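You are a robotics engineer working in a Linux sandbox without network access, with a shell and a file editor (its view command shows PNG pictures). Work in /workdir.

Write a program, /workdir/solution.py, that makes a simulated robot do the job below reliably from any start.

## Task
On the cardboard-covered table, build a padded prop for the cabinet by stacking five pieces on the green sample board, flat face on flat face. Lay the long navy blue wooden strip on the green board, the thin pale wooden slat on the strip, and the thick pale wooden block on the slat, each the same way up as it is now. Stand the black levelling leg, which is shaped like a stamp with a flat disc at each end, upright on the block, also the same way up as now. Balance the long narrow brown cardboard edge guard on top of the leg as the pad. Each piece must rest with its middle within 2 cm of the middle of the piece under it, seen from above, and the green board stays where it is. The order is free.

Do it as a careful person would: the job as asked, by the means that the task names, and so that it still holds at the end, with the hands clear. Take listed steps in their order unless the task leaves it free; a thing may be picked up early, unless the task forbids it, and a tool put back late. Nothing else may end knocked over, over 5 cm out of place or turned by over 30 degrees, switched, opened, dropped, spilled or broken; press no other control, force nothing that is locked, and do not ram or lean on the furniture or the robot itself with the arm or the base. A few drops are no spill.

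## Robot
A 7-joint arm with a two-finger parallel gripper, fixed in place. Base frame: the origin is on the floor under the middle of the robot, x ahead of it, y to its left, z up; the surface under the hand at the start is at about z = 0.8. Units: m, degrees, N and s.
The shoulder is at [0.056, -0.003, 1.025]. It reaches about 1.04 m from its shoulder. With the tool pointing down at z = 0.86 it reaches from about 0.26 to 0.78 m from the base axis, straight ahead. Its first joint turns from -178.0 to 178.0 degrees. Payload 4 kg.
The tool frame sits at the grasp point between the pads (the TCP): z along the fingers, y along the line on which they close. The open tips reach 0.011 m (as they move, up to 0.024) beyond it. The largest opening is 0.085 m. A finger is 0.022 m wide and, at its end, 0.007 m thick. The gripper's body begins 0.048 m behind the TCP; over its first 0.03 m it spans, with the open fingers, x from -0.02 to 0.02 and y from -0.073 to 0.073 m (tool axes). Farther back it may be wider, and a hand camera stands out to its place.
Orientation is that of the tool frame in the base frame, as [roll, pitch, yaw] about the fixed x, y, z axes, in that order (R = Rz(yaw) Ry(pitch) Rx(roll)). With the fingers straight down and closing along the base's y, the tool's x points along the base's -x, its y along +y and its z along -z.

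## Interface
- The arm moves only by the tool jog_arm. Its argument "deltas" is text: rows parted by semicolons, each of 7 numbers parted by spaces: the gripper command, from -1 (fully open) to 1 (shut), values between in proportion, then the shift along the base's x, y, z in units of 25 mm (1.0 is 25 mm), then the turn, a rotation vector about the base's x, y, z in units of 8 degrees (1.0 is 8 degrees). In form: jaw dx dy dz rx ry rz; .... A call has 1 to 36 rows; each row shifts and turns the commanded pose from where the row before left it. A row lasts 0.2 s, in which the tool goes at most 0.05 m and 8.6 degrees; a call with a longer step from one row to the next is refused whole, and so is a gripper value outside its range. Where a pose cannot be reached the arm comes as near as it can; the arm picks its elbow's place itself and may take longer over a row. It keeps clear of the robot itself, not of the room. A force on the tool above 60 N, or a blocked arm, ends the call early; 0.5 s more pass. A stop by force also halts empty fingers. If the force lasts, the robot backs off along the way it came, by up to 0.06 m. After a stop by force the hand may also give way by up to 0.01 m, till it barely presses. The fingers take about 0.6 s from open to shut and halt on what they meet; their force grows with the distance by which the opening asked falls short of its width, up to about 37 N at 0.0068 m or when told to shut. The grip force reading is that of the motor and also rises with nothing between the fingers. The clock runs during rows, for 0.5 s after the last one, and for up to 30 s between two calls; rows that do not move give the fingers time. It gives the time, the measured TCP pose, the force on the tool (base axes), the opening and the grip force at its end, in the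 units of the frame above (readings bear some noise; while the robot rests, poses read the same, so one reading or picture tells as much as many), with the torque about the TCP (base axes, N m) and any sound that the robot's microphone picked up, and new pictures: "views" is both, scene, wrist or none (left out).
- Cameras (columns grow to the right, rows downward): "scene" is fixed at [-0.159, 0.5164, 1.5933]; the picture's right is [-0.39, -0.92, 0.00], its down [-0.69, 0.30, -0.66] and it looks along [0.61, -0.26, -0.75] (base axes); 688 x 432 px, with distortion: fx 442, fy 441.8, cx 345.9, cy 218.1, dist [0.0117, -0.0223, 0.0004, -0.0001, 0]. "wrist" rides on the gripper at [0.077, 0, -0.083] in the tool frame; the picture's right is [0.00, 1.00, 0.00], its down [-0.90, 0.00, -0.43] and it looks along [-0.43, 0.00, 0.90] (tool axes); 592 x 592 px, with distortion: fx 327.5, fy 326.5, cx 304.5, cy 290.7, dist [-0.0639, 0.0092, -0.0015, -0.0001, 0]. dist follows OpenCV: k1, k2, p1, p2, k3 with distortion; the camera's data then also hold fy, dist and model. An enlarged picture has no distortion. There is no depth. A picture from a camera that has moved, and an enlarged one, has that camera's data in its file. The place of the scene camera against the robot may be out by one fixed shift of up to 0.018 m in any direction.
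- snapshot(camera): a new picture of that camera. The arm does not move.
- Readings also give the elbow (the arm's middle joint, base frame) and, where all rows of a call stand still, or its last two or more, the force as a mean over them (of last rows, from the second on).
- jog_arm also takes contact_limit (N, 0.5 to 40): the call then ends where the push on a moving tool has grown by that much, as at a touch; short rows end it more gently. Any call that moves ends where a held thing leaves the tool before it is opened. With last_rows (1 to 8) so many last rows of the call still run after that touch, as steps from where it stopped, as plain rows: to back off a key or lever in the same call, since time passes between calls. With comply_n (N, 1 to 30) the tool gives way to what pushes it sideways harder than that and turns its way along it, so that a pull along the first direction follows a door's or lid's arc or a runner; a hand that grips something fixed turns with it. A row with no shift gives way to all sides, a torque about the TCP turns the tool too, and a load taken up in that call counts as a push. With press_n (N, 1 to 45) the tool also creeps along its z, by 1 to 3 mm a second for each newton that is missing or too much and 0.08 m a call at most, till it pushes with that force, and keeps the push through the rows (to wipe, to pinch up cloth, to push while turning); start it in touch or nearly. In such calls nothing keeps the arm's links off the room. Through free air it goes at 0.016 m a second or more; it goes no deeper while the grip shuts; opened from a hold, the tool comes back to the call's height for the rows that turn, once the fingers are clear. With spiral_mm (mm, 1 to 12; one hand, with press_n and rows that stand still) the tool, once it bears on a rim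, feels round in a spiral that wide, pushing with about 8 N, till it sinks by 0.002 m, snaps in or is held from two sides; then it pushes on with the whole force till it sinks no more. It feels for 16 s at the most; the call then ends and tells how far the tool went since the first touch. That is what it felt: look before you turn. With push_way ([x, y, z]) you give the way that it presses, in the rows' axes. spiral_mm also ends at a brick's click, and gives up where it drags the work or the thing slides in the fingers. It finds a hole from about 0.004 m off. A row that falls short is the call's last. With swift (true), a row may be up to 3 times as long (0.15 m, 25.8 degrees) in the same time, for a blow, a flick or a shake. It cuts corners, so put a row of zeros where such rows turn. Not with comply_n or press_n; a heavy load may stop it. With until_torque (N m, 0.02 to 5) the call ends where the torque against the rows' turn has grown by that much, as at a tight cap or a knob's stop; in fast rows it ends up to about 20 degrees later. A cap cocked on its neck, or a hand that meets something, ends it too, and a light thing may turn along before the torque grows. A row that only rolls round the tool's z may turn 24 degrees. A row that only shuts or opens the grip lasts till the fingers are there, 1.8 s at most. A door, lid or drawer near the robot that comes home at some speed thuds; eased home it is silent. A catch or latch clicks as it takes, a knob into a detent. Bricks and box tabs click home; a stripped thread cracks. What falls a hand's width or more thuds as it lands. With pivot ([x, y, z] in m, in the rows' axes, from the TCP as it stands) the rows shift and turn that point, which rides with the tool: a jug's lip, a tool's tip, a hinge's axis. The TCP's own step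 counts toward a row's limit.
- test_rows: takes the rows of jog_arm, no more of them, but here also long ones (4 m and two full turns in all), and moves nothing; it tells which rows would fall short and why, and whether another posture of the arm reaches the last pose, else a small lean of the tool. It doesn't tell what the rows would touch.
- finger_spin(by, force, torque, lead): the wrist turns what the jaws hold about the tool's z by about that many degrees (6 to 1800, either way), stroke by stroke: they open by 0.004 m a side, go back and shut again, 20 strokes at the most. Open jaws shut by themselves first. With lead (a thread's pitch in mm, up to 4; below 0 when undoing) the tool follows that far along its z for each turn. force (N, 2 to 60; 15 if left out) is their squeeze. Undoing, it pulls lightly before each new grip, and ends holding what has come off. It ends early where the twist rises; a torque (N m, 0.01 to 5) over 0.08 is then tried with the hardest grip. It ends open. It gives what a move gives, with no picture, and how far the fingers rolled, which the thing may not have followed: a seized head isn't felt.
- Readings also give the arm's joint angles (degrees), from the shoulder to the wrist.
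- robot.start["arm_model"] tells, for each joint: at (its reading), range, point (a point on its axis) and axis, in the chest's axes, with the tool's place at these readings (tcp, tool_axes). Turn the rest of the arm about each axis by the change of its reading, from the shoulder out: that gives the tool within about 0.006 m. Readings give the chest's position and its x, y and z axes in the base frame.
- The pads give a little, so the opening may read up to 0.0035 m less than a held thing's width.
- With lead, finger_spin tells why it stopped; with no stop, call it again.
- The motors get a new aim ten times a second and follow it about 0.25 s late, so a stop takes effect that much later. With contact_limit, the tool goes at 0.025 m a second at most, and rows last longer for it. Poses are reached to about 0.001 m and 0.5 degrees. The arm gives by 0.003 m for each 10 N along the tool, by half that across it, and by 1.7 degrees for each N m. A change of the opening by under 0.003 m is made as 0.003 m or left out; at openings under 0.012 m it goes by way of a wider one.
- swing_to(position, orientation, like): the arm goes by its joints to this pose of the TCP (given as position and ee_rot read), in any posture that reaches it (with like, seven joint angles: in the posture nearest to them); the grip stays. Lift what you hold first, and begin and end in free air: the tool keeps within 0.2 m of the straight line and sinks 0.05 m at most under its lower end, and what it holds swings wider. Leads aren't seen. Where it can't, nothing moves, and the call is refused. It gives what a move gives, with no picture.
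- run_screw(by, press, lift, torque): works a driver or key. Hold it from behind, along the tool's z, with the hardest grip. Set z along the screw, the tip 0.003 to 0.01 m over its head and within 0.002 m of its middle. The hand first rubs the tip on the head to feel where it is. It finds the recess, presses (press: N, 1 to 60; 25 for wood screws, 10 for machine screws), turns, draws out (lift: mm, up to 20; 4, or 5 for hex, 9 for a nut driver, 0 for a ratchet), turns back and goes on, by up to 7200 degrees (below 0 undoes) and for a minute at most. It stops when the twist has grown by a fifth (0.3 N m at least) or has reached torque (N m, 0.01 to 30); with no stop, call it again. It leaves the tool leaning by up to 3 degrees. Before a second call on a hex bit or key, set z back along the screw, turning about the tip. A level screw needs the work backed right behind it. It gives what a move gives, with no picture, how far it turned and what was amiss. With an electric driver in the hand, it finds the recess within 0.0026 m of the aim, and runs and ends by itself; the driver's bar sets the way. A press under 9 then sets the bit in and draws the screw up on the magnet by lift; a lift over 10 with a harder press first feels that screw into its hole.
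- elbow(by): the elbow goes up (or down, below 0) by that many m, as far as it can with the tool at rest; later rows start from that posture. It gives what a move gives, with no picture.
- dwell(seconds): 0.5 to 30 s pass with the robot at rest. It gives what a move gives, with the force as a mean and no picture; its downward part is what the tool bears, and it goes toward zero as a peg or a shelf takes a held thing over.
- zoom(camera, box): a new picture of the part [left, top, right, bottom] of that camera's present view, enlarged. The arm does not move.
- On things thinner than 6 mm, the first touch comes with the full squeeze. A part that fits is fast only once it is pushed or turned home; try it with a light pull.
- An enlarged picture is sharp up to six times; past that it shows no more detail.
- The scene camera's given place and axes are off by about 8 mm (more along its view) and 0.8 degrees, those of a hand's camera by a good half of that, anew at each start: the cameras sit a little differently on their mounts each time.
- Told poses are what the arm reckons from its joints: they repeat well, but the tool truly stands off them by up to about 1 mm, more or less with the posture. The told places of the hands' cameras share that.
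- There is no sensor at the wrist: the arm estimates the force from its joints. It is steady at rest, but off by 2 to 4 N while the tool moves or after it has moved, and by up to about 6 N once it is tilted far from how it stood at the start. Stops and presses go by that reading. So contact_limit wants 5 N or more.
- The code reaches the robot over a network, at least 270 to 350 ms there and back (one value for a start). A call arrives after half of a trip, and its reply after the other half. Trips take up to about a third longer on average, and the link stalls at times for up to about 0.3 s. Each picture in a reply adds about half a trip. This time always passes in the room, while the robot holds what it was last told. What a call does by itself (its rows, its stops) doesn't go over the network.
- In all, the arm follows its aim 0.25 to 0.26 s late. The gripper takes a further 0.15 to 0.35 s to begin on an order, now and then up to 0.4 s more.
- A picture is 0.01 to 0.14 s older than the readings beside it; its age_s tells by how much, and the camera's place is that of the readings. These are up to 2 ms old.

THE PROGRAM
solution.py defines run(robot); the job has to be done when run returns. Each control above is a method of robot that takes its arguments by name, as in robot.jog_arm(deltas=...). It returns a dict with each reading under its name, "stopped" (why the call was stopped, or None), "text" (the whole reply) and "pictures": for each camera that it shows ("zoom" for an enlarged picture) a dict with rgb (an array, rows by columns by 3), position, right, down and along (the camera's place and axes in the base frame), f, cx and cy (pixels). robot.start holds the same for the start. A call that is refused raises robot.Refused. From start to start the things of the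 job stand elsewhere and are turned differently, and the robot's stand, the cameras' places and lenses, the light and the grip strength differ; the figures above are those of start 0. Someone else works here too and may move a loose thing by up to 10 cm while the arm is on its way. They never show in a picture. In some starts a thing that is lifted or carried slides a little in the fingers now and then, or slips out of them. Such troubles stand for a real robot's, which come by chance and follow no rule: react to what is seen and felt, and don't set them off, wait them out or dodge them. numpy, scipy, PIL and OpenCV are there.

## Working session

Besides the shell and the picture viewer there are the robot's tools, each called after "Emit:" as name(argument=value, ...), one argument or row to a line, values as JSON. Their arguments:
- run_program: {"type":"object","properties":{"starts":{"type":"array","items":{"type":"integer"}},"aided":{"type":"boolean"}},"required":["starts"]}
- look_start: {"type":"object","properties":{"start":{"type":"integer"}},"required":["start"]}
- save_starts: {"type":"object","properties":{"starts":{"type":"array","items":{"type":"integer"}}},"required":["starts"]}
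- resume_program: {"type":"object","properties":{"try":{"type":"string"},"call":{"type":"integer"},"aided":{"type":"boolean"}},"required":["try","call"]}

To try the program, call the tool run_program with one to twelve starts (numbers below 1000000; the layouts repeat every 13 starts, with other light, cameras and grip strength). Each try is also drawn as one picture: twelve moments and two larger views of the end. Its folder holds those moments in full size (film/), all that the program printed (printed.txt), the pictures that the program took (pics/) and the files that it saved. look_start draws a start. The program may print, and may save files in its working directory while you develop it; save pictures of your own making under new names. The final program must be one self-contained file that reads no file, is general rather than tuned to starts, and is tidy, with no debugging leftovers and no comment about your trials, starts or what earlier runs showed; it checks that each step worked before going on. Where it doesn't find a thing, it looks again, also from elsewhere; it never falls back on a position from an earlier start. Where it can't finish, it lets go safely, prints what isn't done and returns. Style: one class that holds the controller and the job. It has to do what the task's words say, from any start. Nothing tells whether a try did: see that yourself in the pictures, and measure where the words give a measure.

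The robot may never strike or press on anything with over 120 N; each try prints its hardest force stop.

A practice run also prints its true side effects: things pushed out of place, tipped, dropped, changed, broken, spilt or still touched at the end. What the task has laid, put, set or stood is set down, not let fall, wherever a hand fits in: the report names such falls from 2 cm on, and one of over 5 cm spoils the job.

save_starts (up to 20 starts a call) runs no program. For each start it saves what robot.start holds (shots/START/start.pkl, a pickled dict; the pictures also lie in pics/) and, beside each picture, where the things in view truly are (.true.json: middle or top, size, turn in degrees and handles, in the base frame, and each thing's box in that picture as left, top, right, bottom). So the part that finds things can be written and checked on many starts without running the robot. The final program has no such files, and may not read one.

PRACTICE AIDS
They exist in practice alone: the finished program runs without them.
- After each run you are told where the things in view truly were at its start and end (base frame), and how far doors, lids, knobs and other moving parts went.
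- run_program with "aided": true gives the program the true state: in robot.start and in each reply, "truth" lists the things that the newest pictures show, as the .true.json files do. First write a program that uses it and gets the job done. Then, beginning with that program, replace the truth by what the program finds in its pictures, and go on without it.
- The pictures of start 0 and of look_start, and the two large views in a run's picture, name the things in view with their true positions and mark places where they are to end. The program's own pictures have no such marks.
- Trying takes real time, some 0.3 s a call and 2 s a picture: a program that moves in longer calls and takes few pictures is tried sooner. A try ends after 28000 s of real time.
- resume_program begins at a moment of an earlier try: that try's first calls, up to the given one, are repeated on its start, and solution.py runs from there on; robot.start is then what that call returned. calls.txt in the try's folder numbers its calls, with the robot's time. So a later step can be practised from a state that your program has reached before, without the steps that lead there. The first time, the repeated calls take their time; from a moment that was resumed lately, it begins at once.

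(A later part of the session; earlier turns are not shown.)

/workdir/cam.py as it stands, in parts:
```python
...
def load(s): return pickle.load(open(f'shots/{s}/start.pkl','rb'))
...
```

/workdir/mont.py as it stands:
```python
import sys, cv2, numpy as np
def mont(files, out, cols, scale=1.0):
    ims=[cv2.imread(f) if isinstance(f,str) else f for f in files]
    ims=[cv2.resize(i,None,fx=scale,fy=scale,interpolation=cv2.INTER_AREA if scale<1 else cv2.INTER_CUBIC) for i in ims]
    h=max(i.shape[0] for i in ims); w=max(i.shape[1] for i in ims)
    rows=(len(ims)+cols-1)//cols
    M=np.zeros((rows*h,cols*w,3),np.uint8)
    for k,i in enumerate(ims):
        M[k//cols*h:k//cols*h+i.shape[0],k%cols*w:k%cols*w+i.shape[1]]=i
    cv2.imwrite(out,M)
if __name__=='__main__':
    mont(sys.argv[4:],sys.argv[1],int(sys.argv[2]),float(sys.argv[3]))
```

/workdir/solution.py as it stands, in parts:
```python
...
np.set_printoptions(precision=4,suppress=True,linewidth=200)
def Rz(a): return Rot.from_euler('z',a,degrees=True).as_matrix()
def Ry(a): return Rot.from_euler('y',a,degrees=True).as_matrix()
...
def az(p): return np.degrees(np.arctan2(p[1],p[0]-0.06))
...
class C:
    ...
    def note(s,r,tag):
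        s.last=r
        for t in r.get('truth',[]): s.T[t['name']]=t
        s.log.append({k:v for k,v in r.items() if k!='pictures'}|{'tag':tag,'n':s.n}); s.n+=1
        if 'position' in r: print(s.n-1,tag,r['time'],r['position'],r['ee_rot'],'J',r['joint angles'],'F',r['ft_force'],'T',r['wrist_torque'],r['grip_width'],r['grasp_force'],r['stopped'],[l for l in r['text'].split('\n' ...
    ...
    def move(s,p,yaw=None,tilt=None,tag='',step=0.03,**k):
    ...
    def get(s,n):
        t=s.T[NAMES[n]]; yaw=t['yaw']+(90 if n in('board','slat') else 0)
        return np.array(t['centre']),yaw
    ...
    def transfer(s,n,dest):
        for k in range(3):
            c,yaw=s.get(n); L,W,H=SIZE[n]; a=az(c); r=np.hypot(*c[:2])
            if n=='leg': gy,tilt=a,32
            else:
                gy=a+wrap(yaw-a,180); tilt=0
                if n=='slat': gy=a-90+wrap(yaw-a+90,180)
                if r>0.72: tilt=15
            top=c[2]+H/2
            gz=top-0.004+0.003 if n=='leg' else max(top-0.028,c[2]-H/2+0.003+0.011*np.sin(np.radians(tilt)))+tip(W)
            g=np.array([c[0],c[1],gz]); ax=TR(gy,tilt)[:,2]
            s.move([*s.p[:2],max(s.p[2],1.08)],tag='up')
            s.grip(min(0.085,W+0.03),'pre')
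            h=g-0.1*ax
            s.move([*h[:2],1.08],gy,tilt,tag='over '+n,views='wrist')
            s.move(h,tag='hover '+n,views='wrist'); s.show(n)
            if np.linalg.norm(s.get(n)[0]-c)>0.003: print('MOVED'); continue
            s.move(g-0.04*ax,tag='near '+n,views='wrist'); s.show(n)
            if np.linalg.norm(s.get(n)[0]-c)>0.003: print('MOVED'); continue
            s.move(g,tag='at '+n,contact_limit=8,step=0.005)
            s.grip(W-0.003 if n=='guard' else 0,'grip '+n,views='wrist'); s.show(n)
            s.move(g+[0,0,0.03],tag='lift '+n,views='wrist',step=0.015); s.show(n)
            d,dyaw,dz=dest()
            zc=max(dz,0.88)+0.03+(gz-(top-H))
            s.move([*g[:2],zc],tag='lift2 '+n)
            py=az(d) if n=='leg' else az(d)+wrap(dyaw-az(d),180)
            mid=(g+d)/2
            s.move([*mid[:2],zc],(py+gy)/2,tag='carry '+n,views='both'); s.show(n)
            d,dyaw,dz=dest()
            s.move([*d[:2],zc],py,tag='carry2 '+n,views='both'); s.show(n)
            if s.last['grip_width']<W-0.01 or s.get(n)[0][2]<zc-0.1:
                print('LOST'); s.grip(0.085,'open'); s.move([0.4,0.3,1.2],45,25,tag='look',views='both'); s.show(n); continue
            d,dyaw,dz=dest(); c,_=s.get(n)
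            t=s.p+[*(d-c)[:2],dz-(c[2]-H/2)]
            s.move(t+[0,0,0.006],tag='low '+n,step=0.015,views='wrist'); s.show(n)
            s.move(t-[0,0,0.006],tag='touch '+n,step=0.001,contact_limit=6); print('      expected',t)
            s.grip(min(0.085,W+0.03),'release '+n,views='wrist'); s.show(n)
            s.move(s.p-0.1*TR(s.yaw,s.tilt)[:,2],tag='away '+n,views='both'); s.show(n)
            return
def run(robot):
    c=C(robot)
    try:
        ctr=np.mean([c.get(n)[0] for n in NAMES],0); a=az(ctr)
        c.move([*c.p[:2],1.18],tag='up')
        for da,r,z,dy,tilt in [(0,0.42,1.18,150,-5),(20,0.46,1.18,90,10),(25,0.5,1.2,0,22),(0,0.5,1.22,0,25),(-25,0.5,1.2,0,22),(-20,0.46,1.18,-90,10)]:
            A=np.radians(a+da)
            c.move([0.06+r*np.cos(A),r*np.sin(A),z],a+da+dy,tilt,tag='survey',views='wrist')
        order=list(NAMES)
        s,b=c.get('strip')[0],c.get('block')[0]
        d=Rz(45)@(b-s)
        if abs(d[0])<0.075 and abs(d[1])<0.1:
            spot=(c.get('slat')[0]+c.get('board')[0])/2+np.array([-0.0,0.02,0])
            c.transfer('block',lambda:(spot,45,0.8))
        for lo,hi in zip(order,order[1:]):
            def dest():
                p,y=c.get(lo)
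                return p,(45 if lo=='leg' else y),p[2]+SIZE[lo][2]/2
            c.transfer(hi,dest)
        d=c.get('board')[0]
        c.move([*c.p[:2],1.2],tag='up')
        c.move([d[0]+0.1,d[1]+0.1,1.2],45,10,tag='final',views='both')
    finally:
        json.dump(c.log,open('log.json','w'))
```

View /workdir/v/a.png

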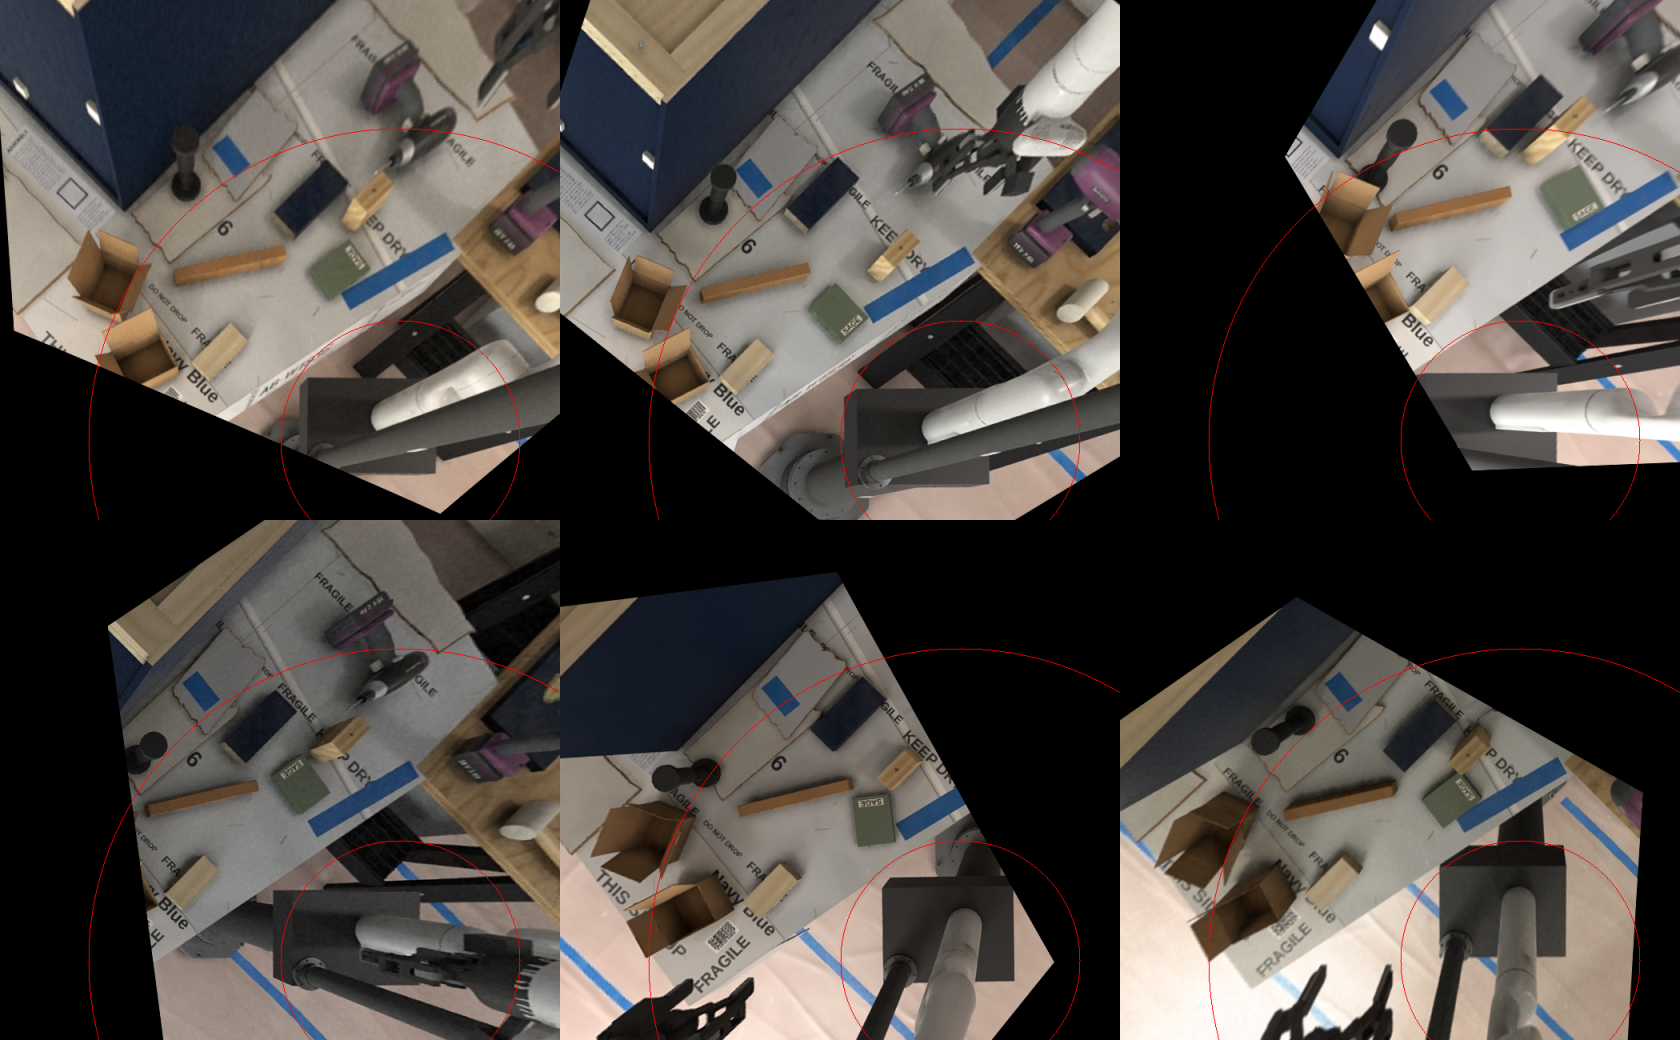

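View /workdir/v/b.png

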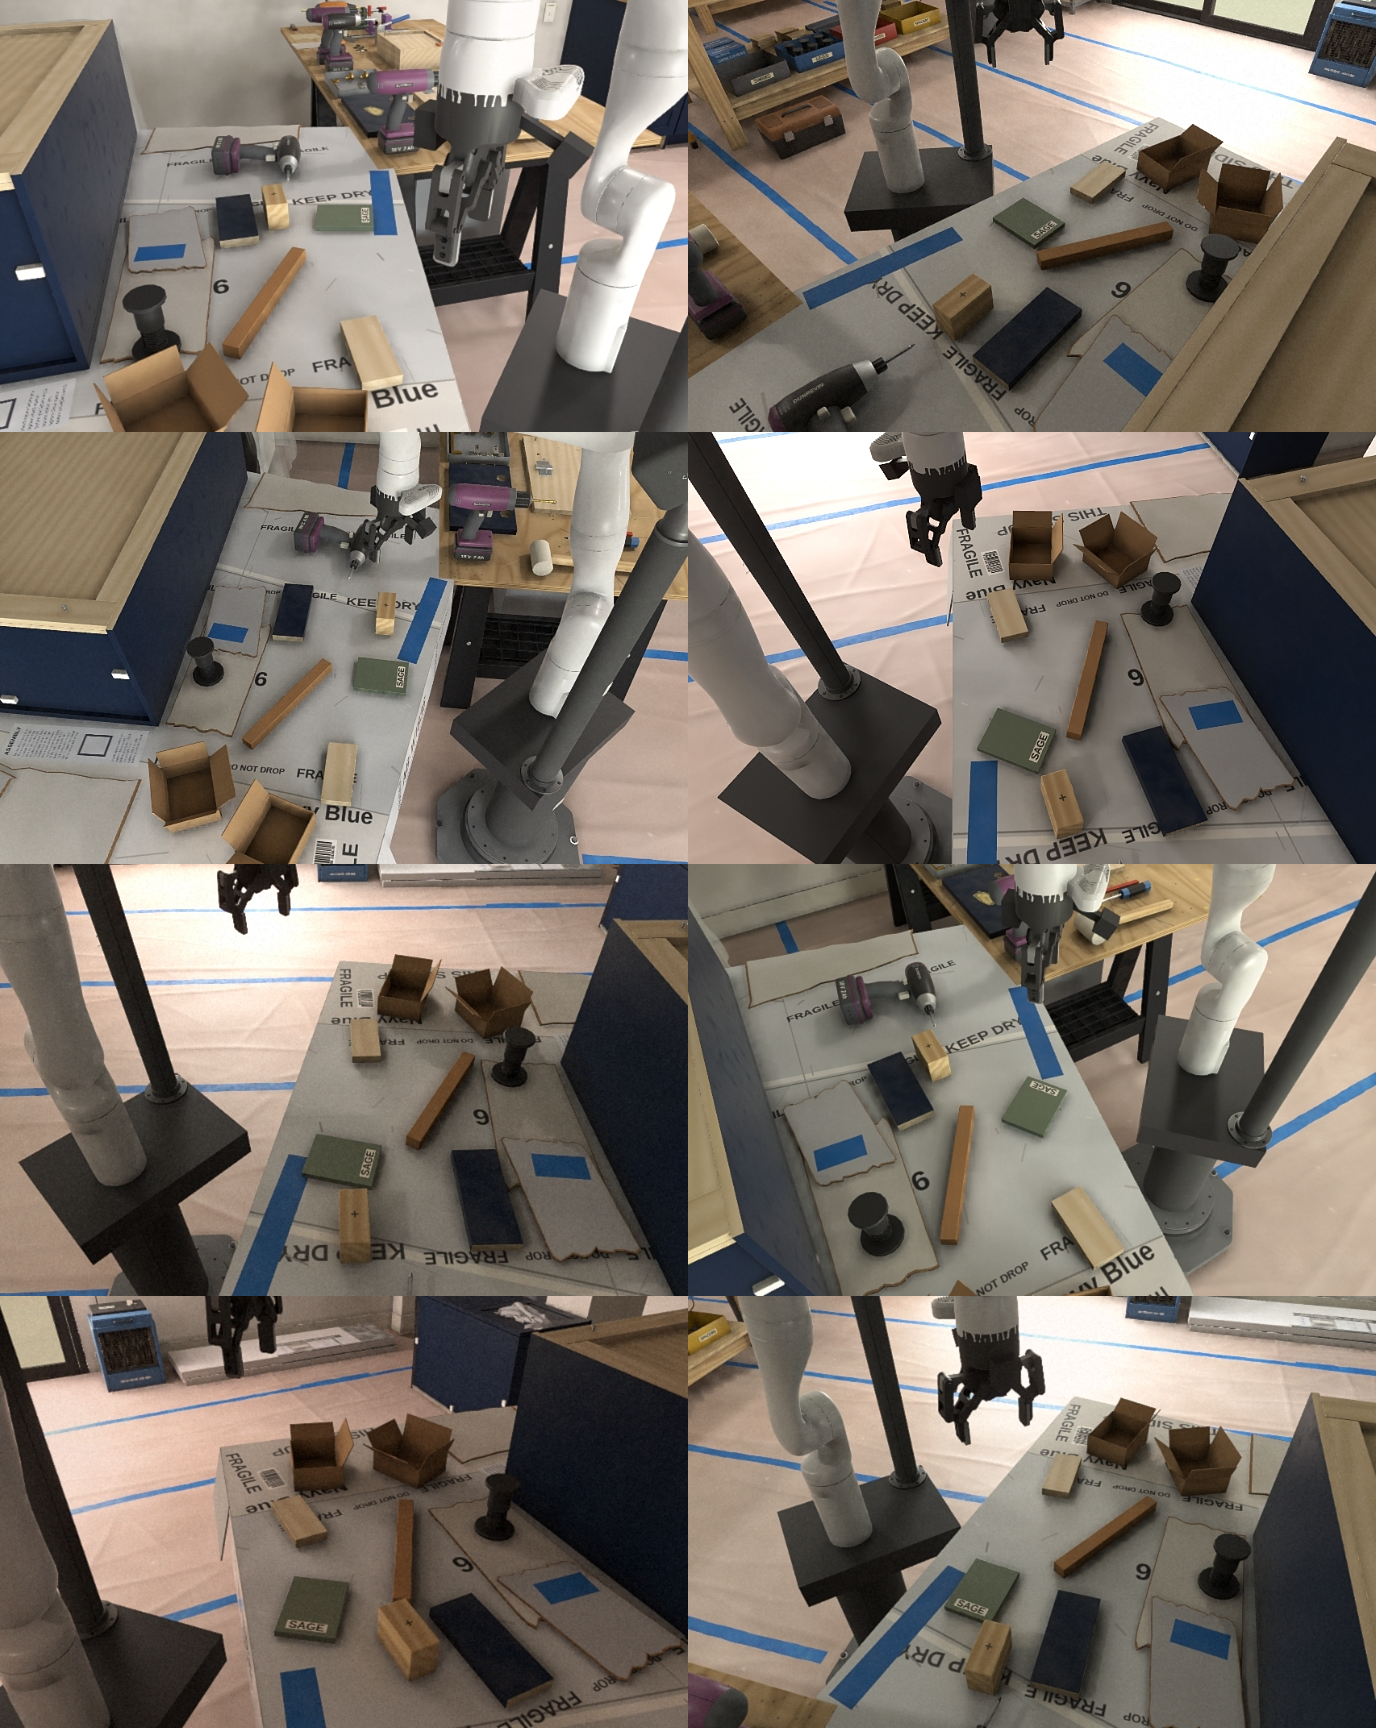

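```bash
cd /workdir; cat > data.py <<'E'
import json,glob,cv2,numpy as np,os
NAMES={'board':'sage finish sample','strip':'filler offcut','slat':'face frame rail','block':'corner block','leg':'levelling leg','guard':'cardboard edge guard'}
def pic(f):
    p=json.load(open(f[:-4]+'.json'))
    for k in('position','right','down','along','dist'):
        if k in p: p[k]=np.array(p[k],float)
    p['rgb']=np.ascontiguousarray(cv2.imread(f)[:,:,::-1]); p['file']=f
    return p
def run(d):
    """log entries that have wrist pictures, with running truth"""
    log=json.load(open(d+'/log.json')); fs=sorted(glob.glob(d+'/pics/*_wrist.png')); out=[]; T={}
    pos=[np.array(json.load(open(f[:-4]+'.json'))['position']) for f in fs]
    from scipy.spatial.transform import Rotation as Rot
    k=0
    tags=('start','survey','over','hover','near','grip','lift ','carry','low','release','away','final','look')
    for e in log:
        for t in e.get('truth',[]): T[t['name']]=t
        if 'position' not in e or k>=len(fs): continue
        if 'cams' in e:
            if 'wrist' not in e['cams']: continue
        elif not e['tag'].startswith(tags): continue
        R=Rot.from_euler('xyz',e['ee_rot'],degrees=True).as_matrix()
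        if np.linalg.norm(np.array(e['position'])+R@[0.077,0,-0.083]-pos[k])>0.004: continue
        e=dict(e); e['wf']=fs[k]; sf=fs[k].replace('wrist','scene'); e['sf']=sf if os.path.exists(sf) else None
        e['T']={n:T.get(v) for n,v in NAMES.items()}; out.append(e); k+=1
    assert k==len(fs),(d,k,len(fs))
    return out
E
python3 - <<'E'
import data
from mont import mont
L=data.run('runs/004_start0')
mont([e['wf'] for e in L if e['tag']=='survey'],'v/a.png',3,0.75)
S=[]
for n in ['strip','slat','block','leg','guard']:
    for t in ['hover','near','grip','carry2']:
        S.append([e['wf'] for e in L if e['tag']==t+' '+n][0])
mont(S,'v/b.png',4,0.55)
E
```

```text
(no output)
```

View /workdir/v/a.png

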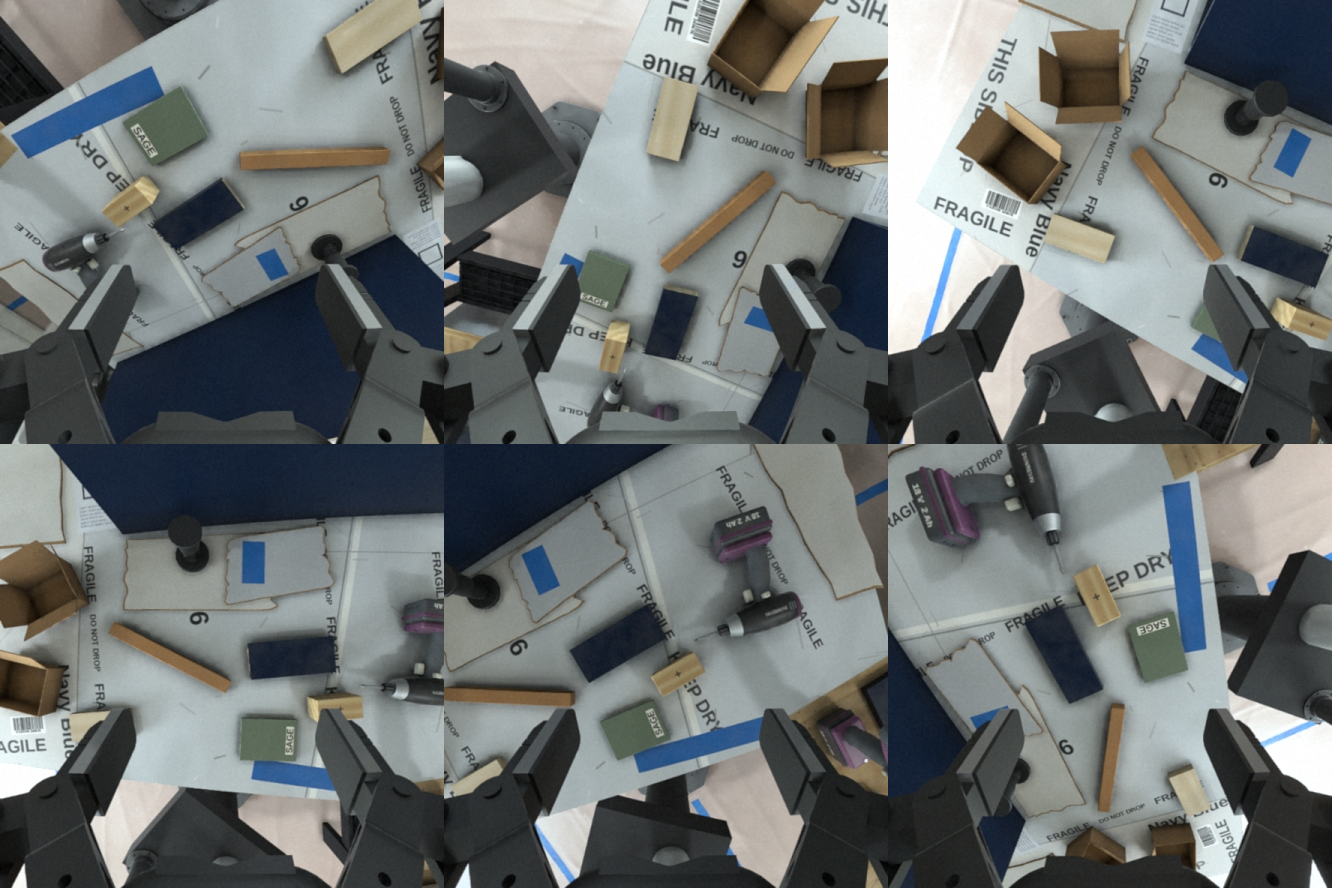

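View /workdir/v/b.png

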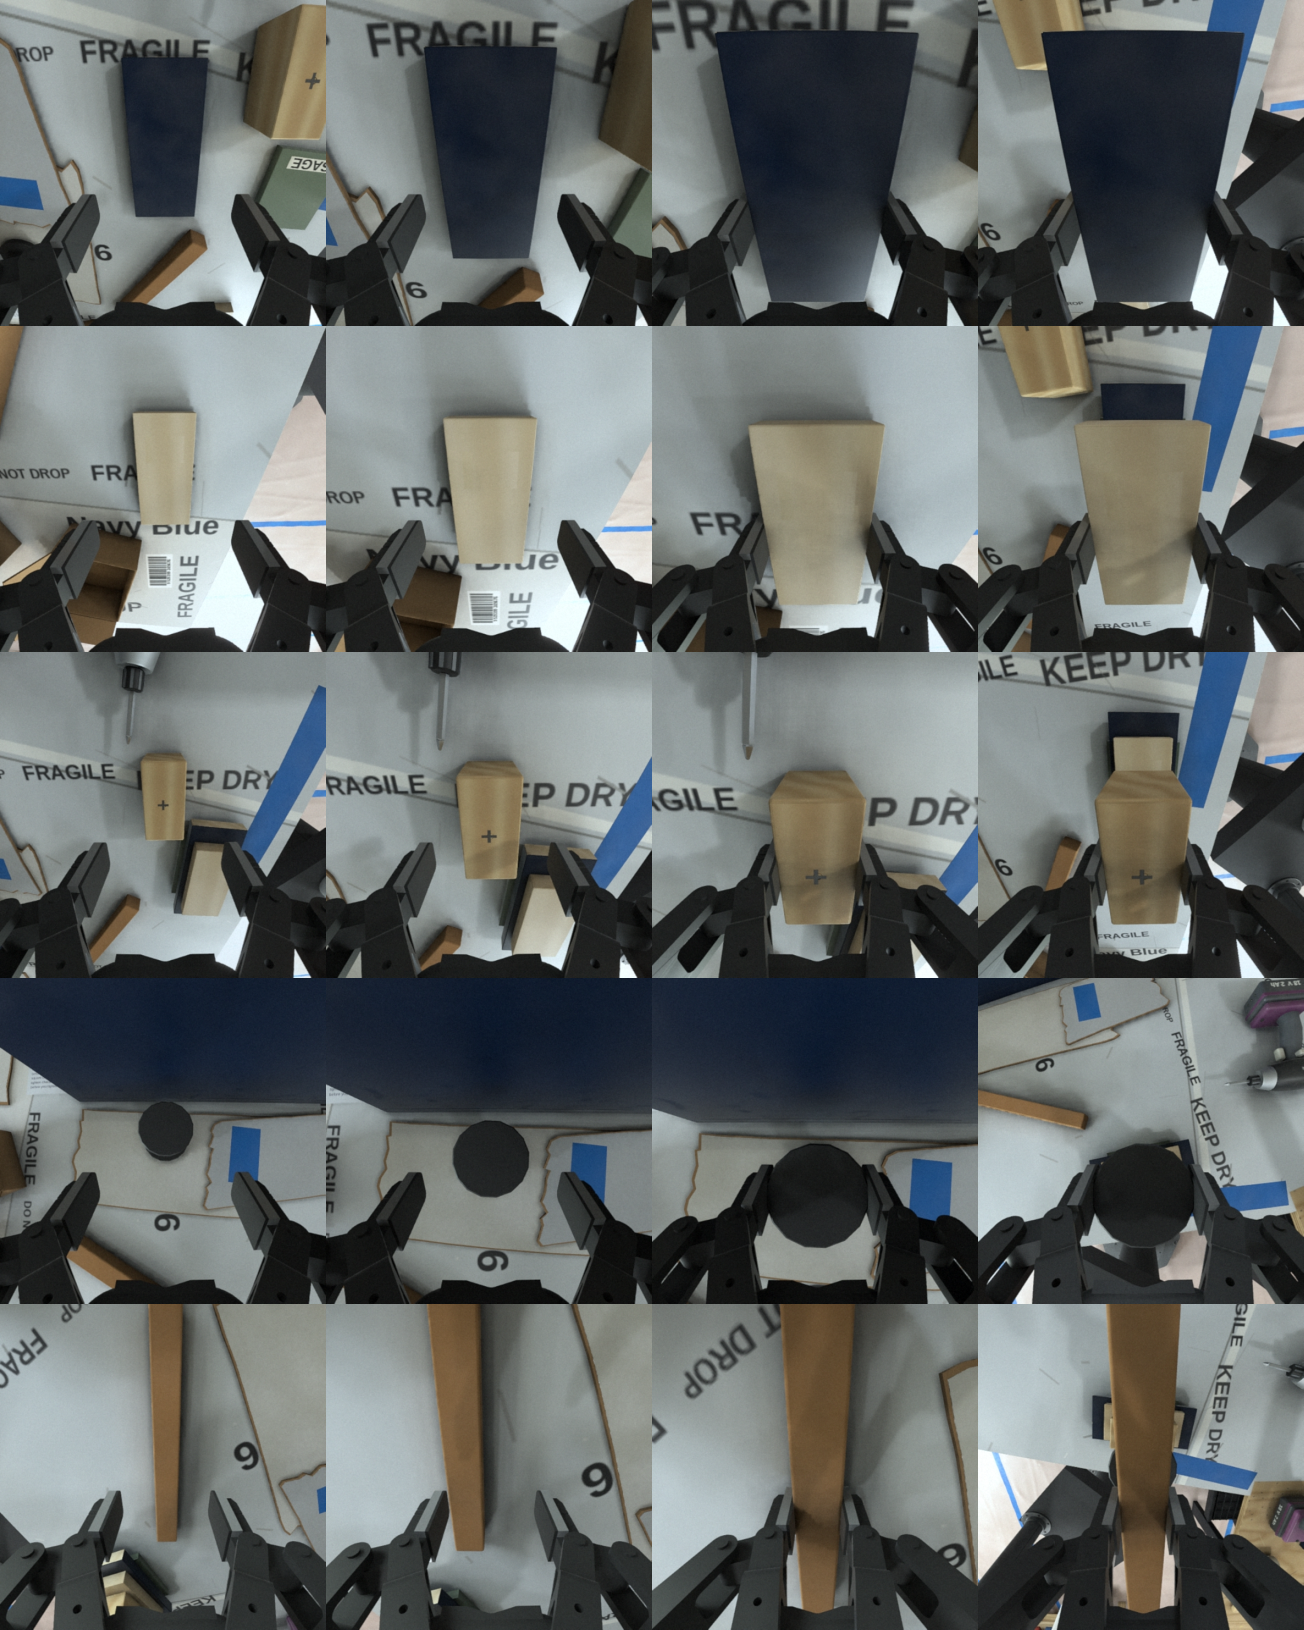

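```bash
cd /workdir; python3 - <<'E'
s=open('solution.py').read()
s=s.replace("def Rz(a)","import builtins\nLOG=open('trace.txt','w')\ndef print(*a): builtins.print(*a,file=LOG,flush=True)\ndef Rz(a)",1)
s=s.replace("|{'tag':tag,'n':s.n}","|{'tag':tag,'n':s.n,'cams':list(r.get('pictures',{}))}")
s=s.replace("                if r>0.72: tilt=15\n","                if r>0.72: tilt=15\n                if n=='guard': tilt=30\n")
s=s.replace("""            s.move([*h[:2],1.08],gy,tilt,tag='over '+n,views='wrist')""","""            s.move([*h[:2],1.1 if n=='guard' else 1.02],gy,tilt,tag='over '+n,views='wrist')""")
s=s.replace("print('MOVED'); continue","builtins.print('MOVED',n,s.get(n)[0]-c); print('MOVED'); continue")
s=s.replace("print('LOST');","builtins.print('LOST',n); print('LOST');")
s=s.replace("            spot=(c.get('slat')[0]+c.get('board')[0])/2+np.array([-0.0,0.02,0])\n",
"""            gd=c.get('guard')[0]; sl=c.get('slat')[0]; bd=c.get('board')[0]
            spot=sl+np.array([0.11,-0.09,0]) if np.linalg.norm(sl-bd)>0.3 else sl+np.array([0.33,-0.36,0])
""")
s=s.replace("for k in range(3):","for k in range(4):")
s=s.replace("c.move([d[0]+0.1,d[1]+0.1,1.2],45,10,tag='final',views='both')","c.move([d[0]*0.9,d[1]*0.9,1.2],az(d)+60,15,tag='final',views='both')")
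open('solution.py','w').write(s)
E
```

```text
(no output)
```

Emit:
run_program(
  starts=[1,2,3,4,5,6,7,8,9,10,11,12],
  aided=true,
)

```text
start 1: the program ran to its end; ended at 274 s after 121 calls; force stops 0; side effects: none; picture: runs/005_start1/film.png
truly, at the start (base frame, m): filler offcut middle [0.63, 0.299, 0.809], turned -45.0 degrees; sage finish sample middle [0.344, 0.287, 0.806], turned -154.0 degrees; face frame rail middle [0.23, 0.492, 0.809], turned 45.0 degrees; corner block middle [0.57, 0.181, 0.83], turned -45.0 degrees; levelling leg middle [0.53, 0.666, 0.855], turned -33.0 degrees; cardboard edge guard middle [0.435, 0.47, 0.813], turned -77.0 degrees; compact drill direction switch middle [0.528, -0.216, 0.951], slid to 0.0 (shut 0.0, open 0.008); compact drill middle [0.498, -0.252, 0.93], turned -135.0 degrees; impact driver trigger middle [0.749, 0.057, 0.832], slid to -0.0 (shut 0.0, open 0.008); compact drill trigger middle [0.513, -0.236, 0.94], slid to -0.0 (shut 0.0, open 0.008); impact driver direction switch middle [0.754, 0.031, 0.835], slid to 0.0 (shut 0.0, open 0.008)
truly, at the end (base frame, m): filler offcut middle [0.345, 0.286, 0.821], turned 116.0 degrees; sage finish sample middle [0.344, 0.287, 0.806], turned -154.0 degrees; face frame rail middle [0.345, 0.286, 0.84], turned -154.0 degrees; corner block middle [0.345, 0.286, 0.88], turned 116.0 degrees; levelling leg middle [0.48, 0.631, 0.855], turned 7.0 degrees; cardboard edge guard middle [0.477, 0.625, 0.919], turned -135.0 degrees
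truly, parts that move: compact drill direction switch slides from 0 (shut) to 8 (open) mm: 0 at the start, 0 to 0 on the way, 0 at the end; impact driver trigger slides from 0 (shut) to 8 (open) mm: -0 at the start, -0 to -0 on the way, -0 at the end; compact drill trigger slides from 0 (shut) to 8 (open) mm: -0 at the start, -0 to -0 on the way, -0 at the end; impact driver direction switch slides from 0 (shut) to 8 (open) mm: 0 at the start, 0 to 0 on the way, 0 at the end; near hanging rail screw slides from 0 (shut) to 8 (open) mm: 0 at the start, 0 to 0 on the way, 0 at the end
LOST leg
LOST leg
LOST leg
LOST leg

start 2: the program ran to its end; ended at 218 s after 99 calls; force stops 0; side effects: none; picture: runs/005_start2/film.png
truly, at the start (base frame, m): filler offcut middle [0.633, 0.258, 0.809], turned -45.0 degrees; sage finish sample middle [0.472, 0.086, 0.806], turned -38.0 degrees; face frame rail middle [0.23, 0.421, 0.809], turned 45.0 degrees; corner block middle [0.613, 0.155, 0.83], turned -45.0 degrees; levelling leg middle [0.604, 0.499, 0.855], turned 137.0 degrees; cardboard edge guard middle [0.435, 0.4, 0.813], turned -77.0 degrees; small hardware box middle [0.196, 0.618, 0.849], turned -63.0 degrees
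truly, at the end (base frame, m): filler offcut middle [0.472, 0.087, 0.821], turned 52.0 degrees; sage finish sample middle [0.472, 0.086, 0.806], turned -38.0 degrees; face frame rail middle [0.472, 0.087, 0.84], turned 142.0 degrees; corner block middle [0.473, 0.087, 0.88], turned 52.0 degrees; levelling leg middle [0.472, 0.087, 0.961], turned 106.0 degrees; cardboard edge guard middle [0.473, 0.087, 1.025], turned -135.0 degrees
truly, parts that move: near hanging rail screw slides from 0 (shut) to 8 (open) mm: 0 at the start, 0 to 0 on the way, 0 at the end; impact driver trigger slides from 0 (shut) to 8 (open) mm: -0 at the start, -0 to -0 on the way, -0 at the end; impact driver direction switch slides from 0 (shut) to 8 (open) mm: 0 at the start, 0 to 0 on the way, 0 at the end; compact drill direction switch slides from 0 (shut) to 8 (open) mm: 0 at the start, 0 to 0 on the way, 0 at the end; compact drill trigger slides from 0 (shut) to 8 (open) mm: -0 at the start, -0 to -0 on the way, -0 at the end

start 3: the program ran to its end; ended at 190 s after 84 calls; force stops 0; side effects: none; picture: runs/005_start3/film.png
truly, at the start (base frame, m): filler offcut middle [0.574, 0.362, 0.809], turned -45.0 degrees; sage finish sample middle [0.436, 0.254, 0.806], turned 127.0 degrees; face frame rail middle [0.194, 0.527, 0.809], turned 45.0 degrees; corner block middle [0.537, 0.184, 0.83], turned -45.0 degrees; levelling leg middle [0.496, 0.662, 0.855], turned 155.0 degrees; cardboard edge guard middle [0.399, 0.506, 0.813], turned -77.0 degrees; small hardware box middle [0.16, 0.724, 0.849], turned -63.0 degrees
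truly, at the end (base frame, m): filler offcut middle [0.436, 0.255, 0.821], turned 37.0 degrees; sage finish sample middle [0.436, 0.254, 0.806], turned 127.0 degrees; face frame rail middle [0.436, 0.256, 0.84], turned 127.0 degrees; corner block middle [0.436, 0.257, 0.88], turned 37.0 degrees; levelling leg middle [0.437, 0.258, 0.961], turned 133.0 degrees; cardboard edge guard middle [0.435, 0.258, 1.025], turned -135.0 degrees
truly, parts that move: impact driver trigger slides from 0 (shut) to 8 (open) mm: -0 at the start, -0 to -0 on the way, -0 at the end; impact driver direction switch slides from 0 (shut) to 8 (open) mm: 0 at the start, 0 to 0 on the way, 0 at the end; compact drill direction switch slides from 0 (shut) to 8 (open) mm: 0 at the start, 0 to 0 on the way, 0 at the end; compact drill trigger slides from 0 (shut) to 8 (open) mm: -0 at the start, -0 to -0 on the way, -0 at the end

start 4: the program ran to its end; ended at 210 s after 93 calls; force stops 0; side effects: none; picture: runs/005_start4/film.png
truly, at the start (base frame, m): filler offcut middle [0.614, 0.272, 0.809], turned -45.0 degrees; sage finish sample middle [0.34, 0.213, 0.806], turned 128.0 degrees; face frame rail middle [0.194, 0.456, 0.809], turned 45.0 degrees; corner block middle [0.496, 0.261, 0.83], turned -45.0 degrees; levelling leg middle [0.587, 0.514, 0.855], turned 42.0 degrees; cardboard edge guard middle [0.399, 0.435, 0.813], turned -77.0 degrees; compact drill direction switch middle [0.492, -0.252, 0.951], slid to 0.0 (shut 0.0, open 0.008); compact drill middle [0.463, -0.287, 0.93], turned -135.0 degrees; impact driver trigger middle [0.714, 0.022, 0.832], slid to -0.0 (shut 0.0, open 0.008); impact driver direction switch middle [0.719,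 -0.004, 0.835], slid to 0.0 (shut 0.0, open 0.008); impact driver middle [0.711, 0.045, 0.832], turned 125.0 degrees; compact drill trigger middle [0.478, -0.271, 0.94], slid to -0.0 (shut 0.0, open 0.008); battery pack middle [0.495, -0.254, 0.822], turned -135.0 degrees; battery pack middle [0.825, 0.07, 0.833], turned 125.0 degrees
truly, at the end (base frame, m): filler offcut middle [0.34, 0.214, 0.821], turned 38.0 degrees; sage finish sample middle [0.34, 0.213, 0.806], turned 128.0 degrees; face frame rail middle [0.34, 0.213, 0.84], turned 128.0 degrees; corner block middle [0.34, 0.214, 0.88], turned 38.0 degrees; levelling leg middle [0.34, 0.214, 0.961], turned 35.0 degrees; cardboard edge guard middle [0.341, 0.214, 1.025], turned -135.0 degrees
truly, parts that move: compact drill direction switch slides from 0 (shut) to 8 (open) mm: 0 at the start, 0 to 0 on the way, 0 at the end; impact driver trigger slides from 0 (shut) to 8 (open) mm: -0 at the start, -0 to -0 on the way, -0 at the end; impact driver direction switch slides from 0 (shut) to 8 (open) mm: 0 at the start, 0 to 0 on the way, 0 at the end; compact drill trigger slides from 0 (shut) to 8 (open) mm: -0 at the start, -0 to -0 on the way, -0 at the end
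MOVED guard [-0.038  0.044  0.   ]
MOVED guard [-0.018  0.02   0.   ]

start 5: the program ran to its end; ended at 233 s after 97 calls; force stops 0; side effects: none; picture: runs/005_start5/film.png
truly, at the start (base frame, m): filler offcut middle [0.629, 0.335, 0.809], turned -45.0 degrees; sage finish sample middle [0.326, 0.302, 0.806], turned 25.0 degrees; face frame rail middle [0.23, 0.492, 0.809], turned 45.0 degrees; corner block middle [0.527, 0.123, 0.83], turned -45.0 degrees; levelling leg middle [0.593, 0.574, 0.855], turned 151.0 degrees; cardboard edge guard middle [0.435, 0.47, 0.813], turned -77.0 degrees
truly, at the end (base frame, m): filler offcut middle [0.326, 0.302, 0.821], turned 115.0 degrees; sage finish sample middle [0.326, 0.302, 0.806], turned 25.0 degrees; face frame rail middle [0.326, 0.302, 0.84], turned -156.0 degrees; corner block middle [0.326, 0.303, 0.88], turned 115.0 degrees; levelling leg middle [0.326, 0.304, 0.961], turned 159.0 degrees; cardboard edge guard middle [0.325, 0.305, 1.025], turned -135.0 degrees
truly, parts that move: impact driver trigger slides from 0 (shut) to 8 (open) mm: -0 at the start, -0 to -0 on the way, -0 at the end; impact driver direction switch slides from 0 (shut) to 8 (open) mm: 0 at the start, 0 to 0 on the way, 0 at the end; compact drill direction switch slides from 0 (shut) to 8 (open) mm: 0 at the start, 0 to 0 on the way, 0 at the end; compact drill trigger slides from 0 (shut) to 8 (open) mm: -0 at the start, -0 to -0 on the way, -0 at the end
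LOST leg

start 6: the program ran to its end; ended at 349 s after 149 calls; force stops 0; side effects: levelling leg tipped; levelling leg was dropped, not set down; picture: runs/005_start6/film.png
truly, at the start (base frame, m): filler offcut middle [0.76, 0.053, 0.809], turned -45.0 degrees; sage finish sample middle [0.571, -0.074, 0.806], turned -60.0 degrees; face frame rail middle [0.336, 0.244, 0.809], turned 45.0 degrees; corner block middle [0.7, -0.004, 0.83], turned -45.0 degrees; levelling leg middle [0.618, 0.4, 0.855], turned 179.0 degrees; cardboard edge guard middle [0.541, 0.223, 0.813], turned -77.0 degrees; small hardware box middle [0.302, 0.441, 0.849], turned -63.0 degrees; small hardware box middle [0.471, 0.491, 0.847], turned -23.0 degrees
truly, at the end (base frame, m): filler offcut middle [0.571, -0.074, 0.821], turned 30.0 degrees; sage finish sample middle [0.571, -0.074, 0.806], turned -60.0 degrees; face frame rail middle [0.572, -0.074, 0.84], turned 120.0 degrees; corner block middle [0.572, -0.074, 0.88], turned 30.0 degrees; levelling leg middle [0.585, 0.493, 0.832], turned -166.0 degrees; cardboard edge guard middle [0.58, 0.498, 0.862], turned -138.0 degrees
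truly, parts that move: impact driver trigger slides from 0 (shut) to 8 (open) mm: -0 at the start, -0 to -0 on the way, -0 at the end; impact driver direction switch slides from 0 (shut) to 8 (open) mm: 0 at the start, 0 to 0 on the way, 0 at the end; compact drill direction switch slides from 0 (shut) to 8 (open) mm: 0 at the start, 0 to 0 on the way, 0 at the end; compact drill trigger slides from 0 (shut) to 8 (open) mm: -0 at the start, -0 to -0 on the way, -0 at the end
LOST block
LOST leg
LOST leg
LOST leg
LOST leg

start 7: the program ran to its end; ended at 203 s after 89 calls; force stops 0; side effects: none; picture: runs/005_start7/film.png
truly, at the start (base frame, m): filler offcut middle [0.588, 0.276, 0.809], turned -45.0 degrees; sage finish sample middle [0.312, 0.292, 0.806], turned 132.0 degrees; face frame rail middle [0.194, 0.456, 0.809], turned 45.0 degrees; corner block middle [0.538, 0.172, 0.83], turned -45.0 degrees; levelling leg middle [0.511, 0.593, 0.855], turned -19.0 degrees; cardboard edge guard middle [0.399, 0.435, 0.813], turned -77.0 degrees
truly, at the end (base frame, m): filler offcut middle [0.312, 0.293, 0.821], turned 42.0 degrees; sage finish sample middle [0.312, 0.292, 0.806], turned 132.0 degrees; face frame rail middle [0.312, 0.293, 0.84], turned 132.0 degrees; corner block middle [0.313, 0.293, 0.88], turned 42.0 degrees; levelling leg middle [0.315, 0.295, 0.961], turned -20.0 degrees; cardboard edge guard middle [0.315, 0.294, 1.025], turned -135.0 degrees
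truly, parts that move: impact driver trigger slides from 0 (shut) to 8 (open) mm: -0 at the start, -0 to -0 on the way, -0 at the end; impact driver direction switch slides from 0 (shut) to 8 (open) mm: 0 at the start, 0 to 0 on the way, 0 at the end
MOVED leg [-0.066 -0.077 -0.001]

start 8: the program ran to its end; ended at 192 s after 84 calls; force stops 0; side effects: none; picture: runs/005_start8/film.png
truly, at the start (base frame, m): filler offcut middle [0.619, 0.336, 0.809], turned -45.0 degrees; sage finish sample middle [0.327, 0.296, 0.806], turned -47.0 degrees; face frame rail middle [0.194, 0.527, 0.809], turned 45.0 degrees; corner block middle [0.453, 0.173, 0.83], turned -45.0 degrees; levelling leg middle [0.586, 0.603, 0.855], turned 167.0 degrees; cardboard edge guard middle [0.399, 0.506, 0.813], turned -77.0 degrees
truly, at the end (base frame, m): filler offcut middle [0.329, 0.297, 0.821], turned 43.0 degrees; sage finish sample middle [0.327, 0.296, 0.806], turned -47.0 degrees; face frame rail middle [0.328, 0.297, 0.84], turned 133.0 degrees; corner block middle [0.329, 0.296, 0.88], turned 43.0 degrees; levelling leg middle [0.327, 0.297, 0.961], turned 161.0 degrees; cardboard edge guard middle [0.328, 0.296, 1.025], turned -135.0 degrees
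truly, parts that move: impact driver trigger slides from 0 (shut) to 8 (open) mm: -0 at the start, -0 to -0 on the way, -0 at the end; impact driver direction switch slides from 0 (shut) to 8 (open) mm: 0 at the start, 0 to 0 on the way, 0 at the end; compact drill direction switch slides from 0 (shut) to 8 (open) mm: 0 at the start, 0 to 0 on the way, 0 at the end; compact drill trigger slides from 0 (shut) to 8 (open) mm: -0 at the start, -0 to -0 on the way, -0 at the end; near hanging rail screw slides from 0 (shut) to 8 (open) mm: 0 at the start, 0 to 0 on the way, 0 at the end

start 9: the program ran to its end; ended at 204 s after 89 calls; force stops 0; side effects: none; picture: runs/005_start9/film.png
truly, at the start (base frame, m): filler offcut middle [0.619, 0.265, 0.809], turned -45.0 degrees; sage finish sample middle [0.359, 0.209, 0.806], turned 96.0 degrees; face frame rail middle [0.194, 0.456, 0.809], turned 45.0 degrees; corner block middle [0.486, 0.135, 0.83], turned -45.0 degrees; levelling leg middle [0.48, 0.616, 0.855], turned -164.0 degrees; cardboard edge guard middle [0.418, 0.393, 0.813], turned -77.0 degrees; small hardware box middle [0.16, 0.653, 0.849], turned -63.0 degrees
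truly, at the end (base frame, m): filler offcut middle [0.36, 0.209, 0.821], turned 6.0 degrees; sage finish sample middle [0.359, 0.209, 0.806], turned 96.0 degrees; face frame rail middle [0.36, 0.209, 0.84], turned 96.0 degrees; corner block middle [0.361, 0.209, 0.88], turned 6.0 degrees; levelling leg middle [0.361, 0.209, 0.961], turned 175.0 degrees; cardboard edge guard middle [0.361, 0.21, 1.025], turned -135.0 degrees
truly, parts that move: impact driver trigger slides from 0 (shut) to 8 (open) mm: -0 at the start, -0 to -0 on the way, -0 at the end; impact driver direction switch slides from 0 (shut) to 8 (open) mm: 0 at the start, 0 to 0 on the way, 0 at the end; near hanging rail screw slides from 0 (shut) to 8 (open) mm: 0 at the start, 0 to 0 on the way, 0 at the end
MOVED guard [-0.019  0.048  0.   ]

start 10: the program ran to its end; ended at 189 s after 84 calls; force stops 0; side effects: none; picture: runs/005_start10/film.png
truly, at the start (base frame, m): filler offcut middle [0.605, 0.36, 0.809], turned -45.0 degrees; sage finish sample middle [0.387, 0.257, 0.806], turned 120.0 degrees; face frame rail middle [0.194, 0.527, 0.809], turned 45.0 degrees; corner block middle [0.498, 0.168, 0.83], turned -45.0 degrees; levelling leg middle [0.479, 0.646, 0.855], turned 158.0 degrees; cardboard edge guard middle [0.424, 0.497, 0.813], turned -77.0 degrees
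truly, at the end (base frame, m): filler offcut middle [0.388, 0.257, 0.821], turned 30.0 degrees; sage finish sample middle [0.388, 0.257, 0.806], turned 120.0 degrees; face frame rail middle [0.389, 0.258, 0.84], turned 120.0 degrees; corner block middle [0.39, 0.258, 0.88], turned 30.0 degrees; levelling leg middle [0.39, 0.259, 0.961], turned 140.0 degrees; cardboard edge guard middle [0.389, 0.259, 1.025], turned -135.0 degrees
truly, parts that move: impact driver trigger slides from 0 (shut) to 8 (open) mm: -0 at the start, -0 to -0 on the way, -0 at the end; impact driver direction switch slides from 0 (shut) to 8 (open) mm: 0 at the start, 0 to 0 on the way, 0 at the end; near hanging rail screw slides from 0 (shut) to 8 (open) mm: 0 at the start, 0 to 0 on the way, 0 at the end

start 11: the program ran to its end; ended at 346 s after 151 calls; force stops 0; side effects: none; picture: runs/005_start11/film.png
truly, at the start (base frame, m): filler offcut middle [0.654, 0.301, 0.809], turned -45.0 degrees; sage finish sample middle [0.377, 0.269, 0.806], turned -10.0 degrees; face frame rail middle [0.23, 0.492, 0.809], turned 45.0 degrees; corner block middle [0.617, 0.214, 0.83], turned -45.0 degrees; levelling leg middle [0.555, 0.592, 0.855], turned 166.0 degrees; cardboard edge guard middle [0.473, 0.446, 0.813], turned -77.0 degrees
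truly, at the end (base frame, m): filler offcut middle [0.378, 0.269, 0.821], turned 80.0 degrees; sage finish sample middle [0.378, 0.269, 0.806], turned -10.0 degrees; face frame rail middle [0.377, 0.27, 0.84], turned 170.0 degrees; corner block middle [0.377, 0.27, 0.88], turned 80.0 degrees; levelling leg middle [0.378, 0.27, 0.961], turned 155.0 degrees; cardboard edge guard middle [0.378, 0.27, 1.025], turned -135.0 degrees
truly, parts that move: impact driver trigger slides from 0 (shut) to 8 (open) mm: -0 at the start, -0 to -0 on the way, -0 at the end; impact driver direction switch slides from 0 (shut) to 8 (open) mm: 0 at the start, 0 to 0 on the way, 0 at the end; compact drill direction switch slides from 0 (shut) to 8 (open) mm: 0 at the start, 0 to 0 on the way, 0 at the end; compact drill trigger slides from 0 (shut) to 8 (open) mm: -0 at the start, -0 to -0 on the way, -0 at the end
LOST block
LOST leg
LOST leg
LOST leg

start 12: the program ran to its end; ended at 198 s after 84 calls; force stops 0; side effects: none; picture: runs/005_start12/film.png
truly, at the start (base frame, m): filler offcut middle [0.563, 0.269, 0.809], turned -45.0 degrees; sage finish sample middle [0.304, 0.259, 0.806], turned 10.0 degrees; face frame rail middle [0.194, 0.456, 0.809], turned 45.0 degrees; corner block middle [0.457, 0.224, 0.83], turned -45.0 degrees; levelling leg middle [0.537, 0.555, 0.855], turned 162.0 degrees; cardboard edge guard middle [0.399, 0.435, 0.813], turned -77.0 degrees
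truly, at the end (base frame, m): filler offcut middle [0.304, 0.259, 0.821], turned 100.0 degrees; sage finish sample middle [0.304, 0.259, 0.806], turned 10.0 degrees; face frame rail middle [0.305, 0.26, 0.84], turned -170.0 degrees; corner block middle [0.305, 0.26, 0.88], turned 100.0 degrees; levelling leg middle [0.305, 0.26, 0.961], turned 159.0 degrees; cardboard edge guard middle [0.305, 0.261, 1.025], turned -135.0 degrees
truly, parts that move: near hanging rail screw slides from 0 (shut) to 8 (open) mm: 0 at the start, 0 to 0 on the way, 0 at the end; impact driver trigger slides from 0 (shut) to 8 (open) mm: -0 at the start, -0 to -0 on the way, -0 at the end
```

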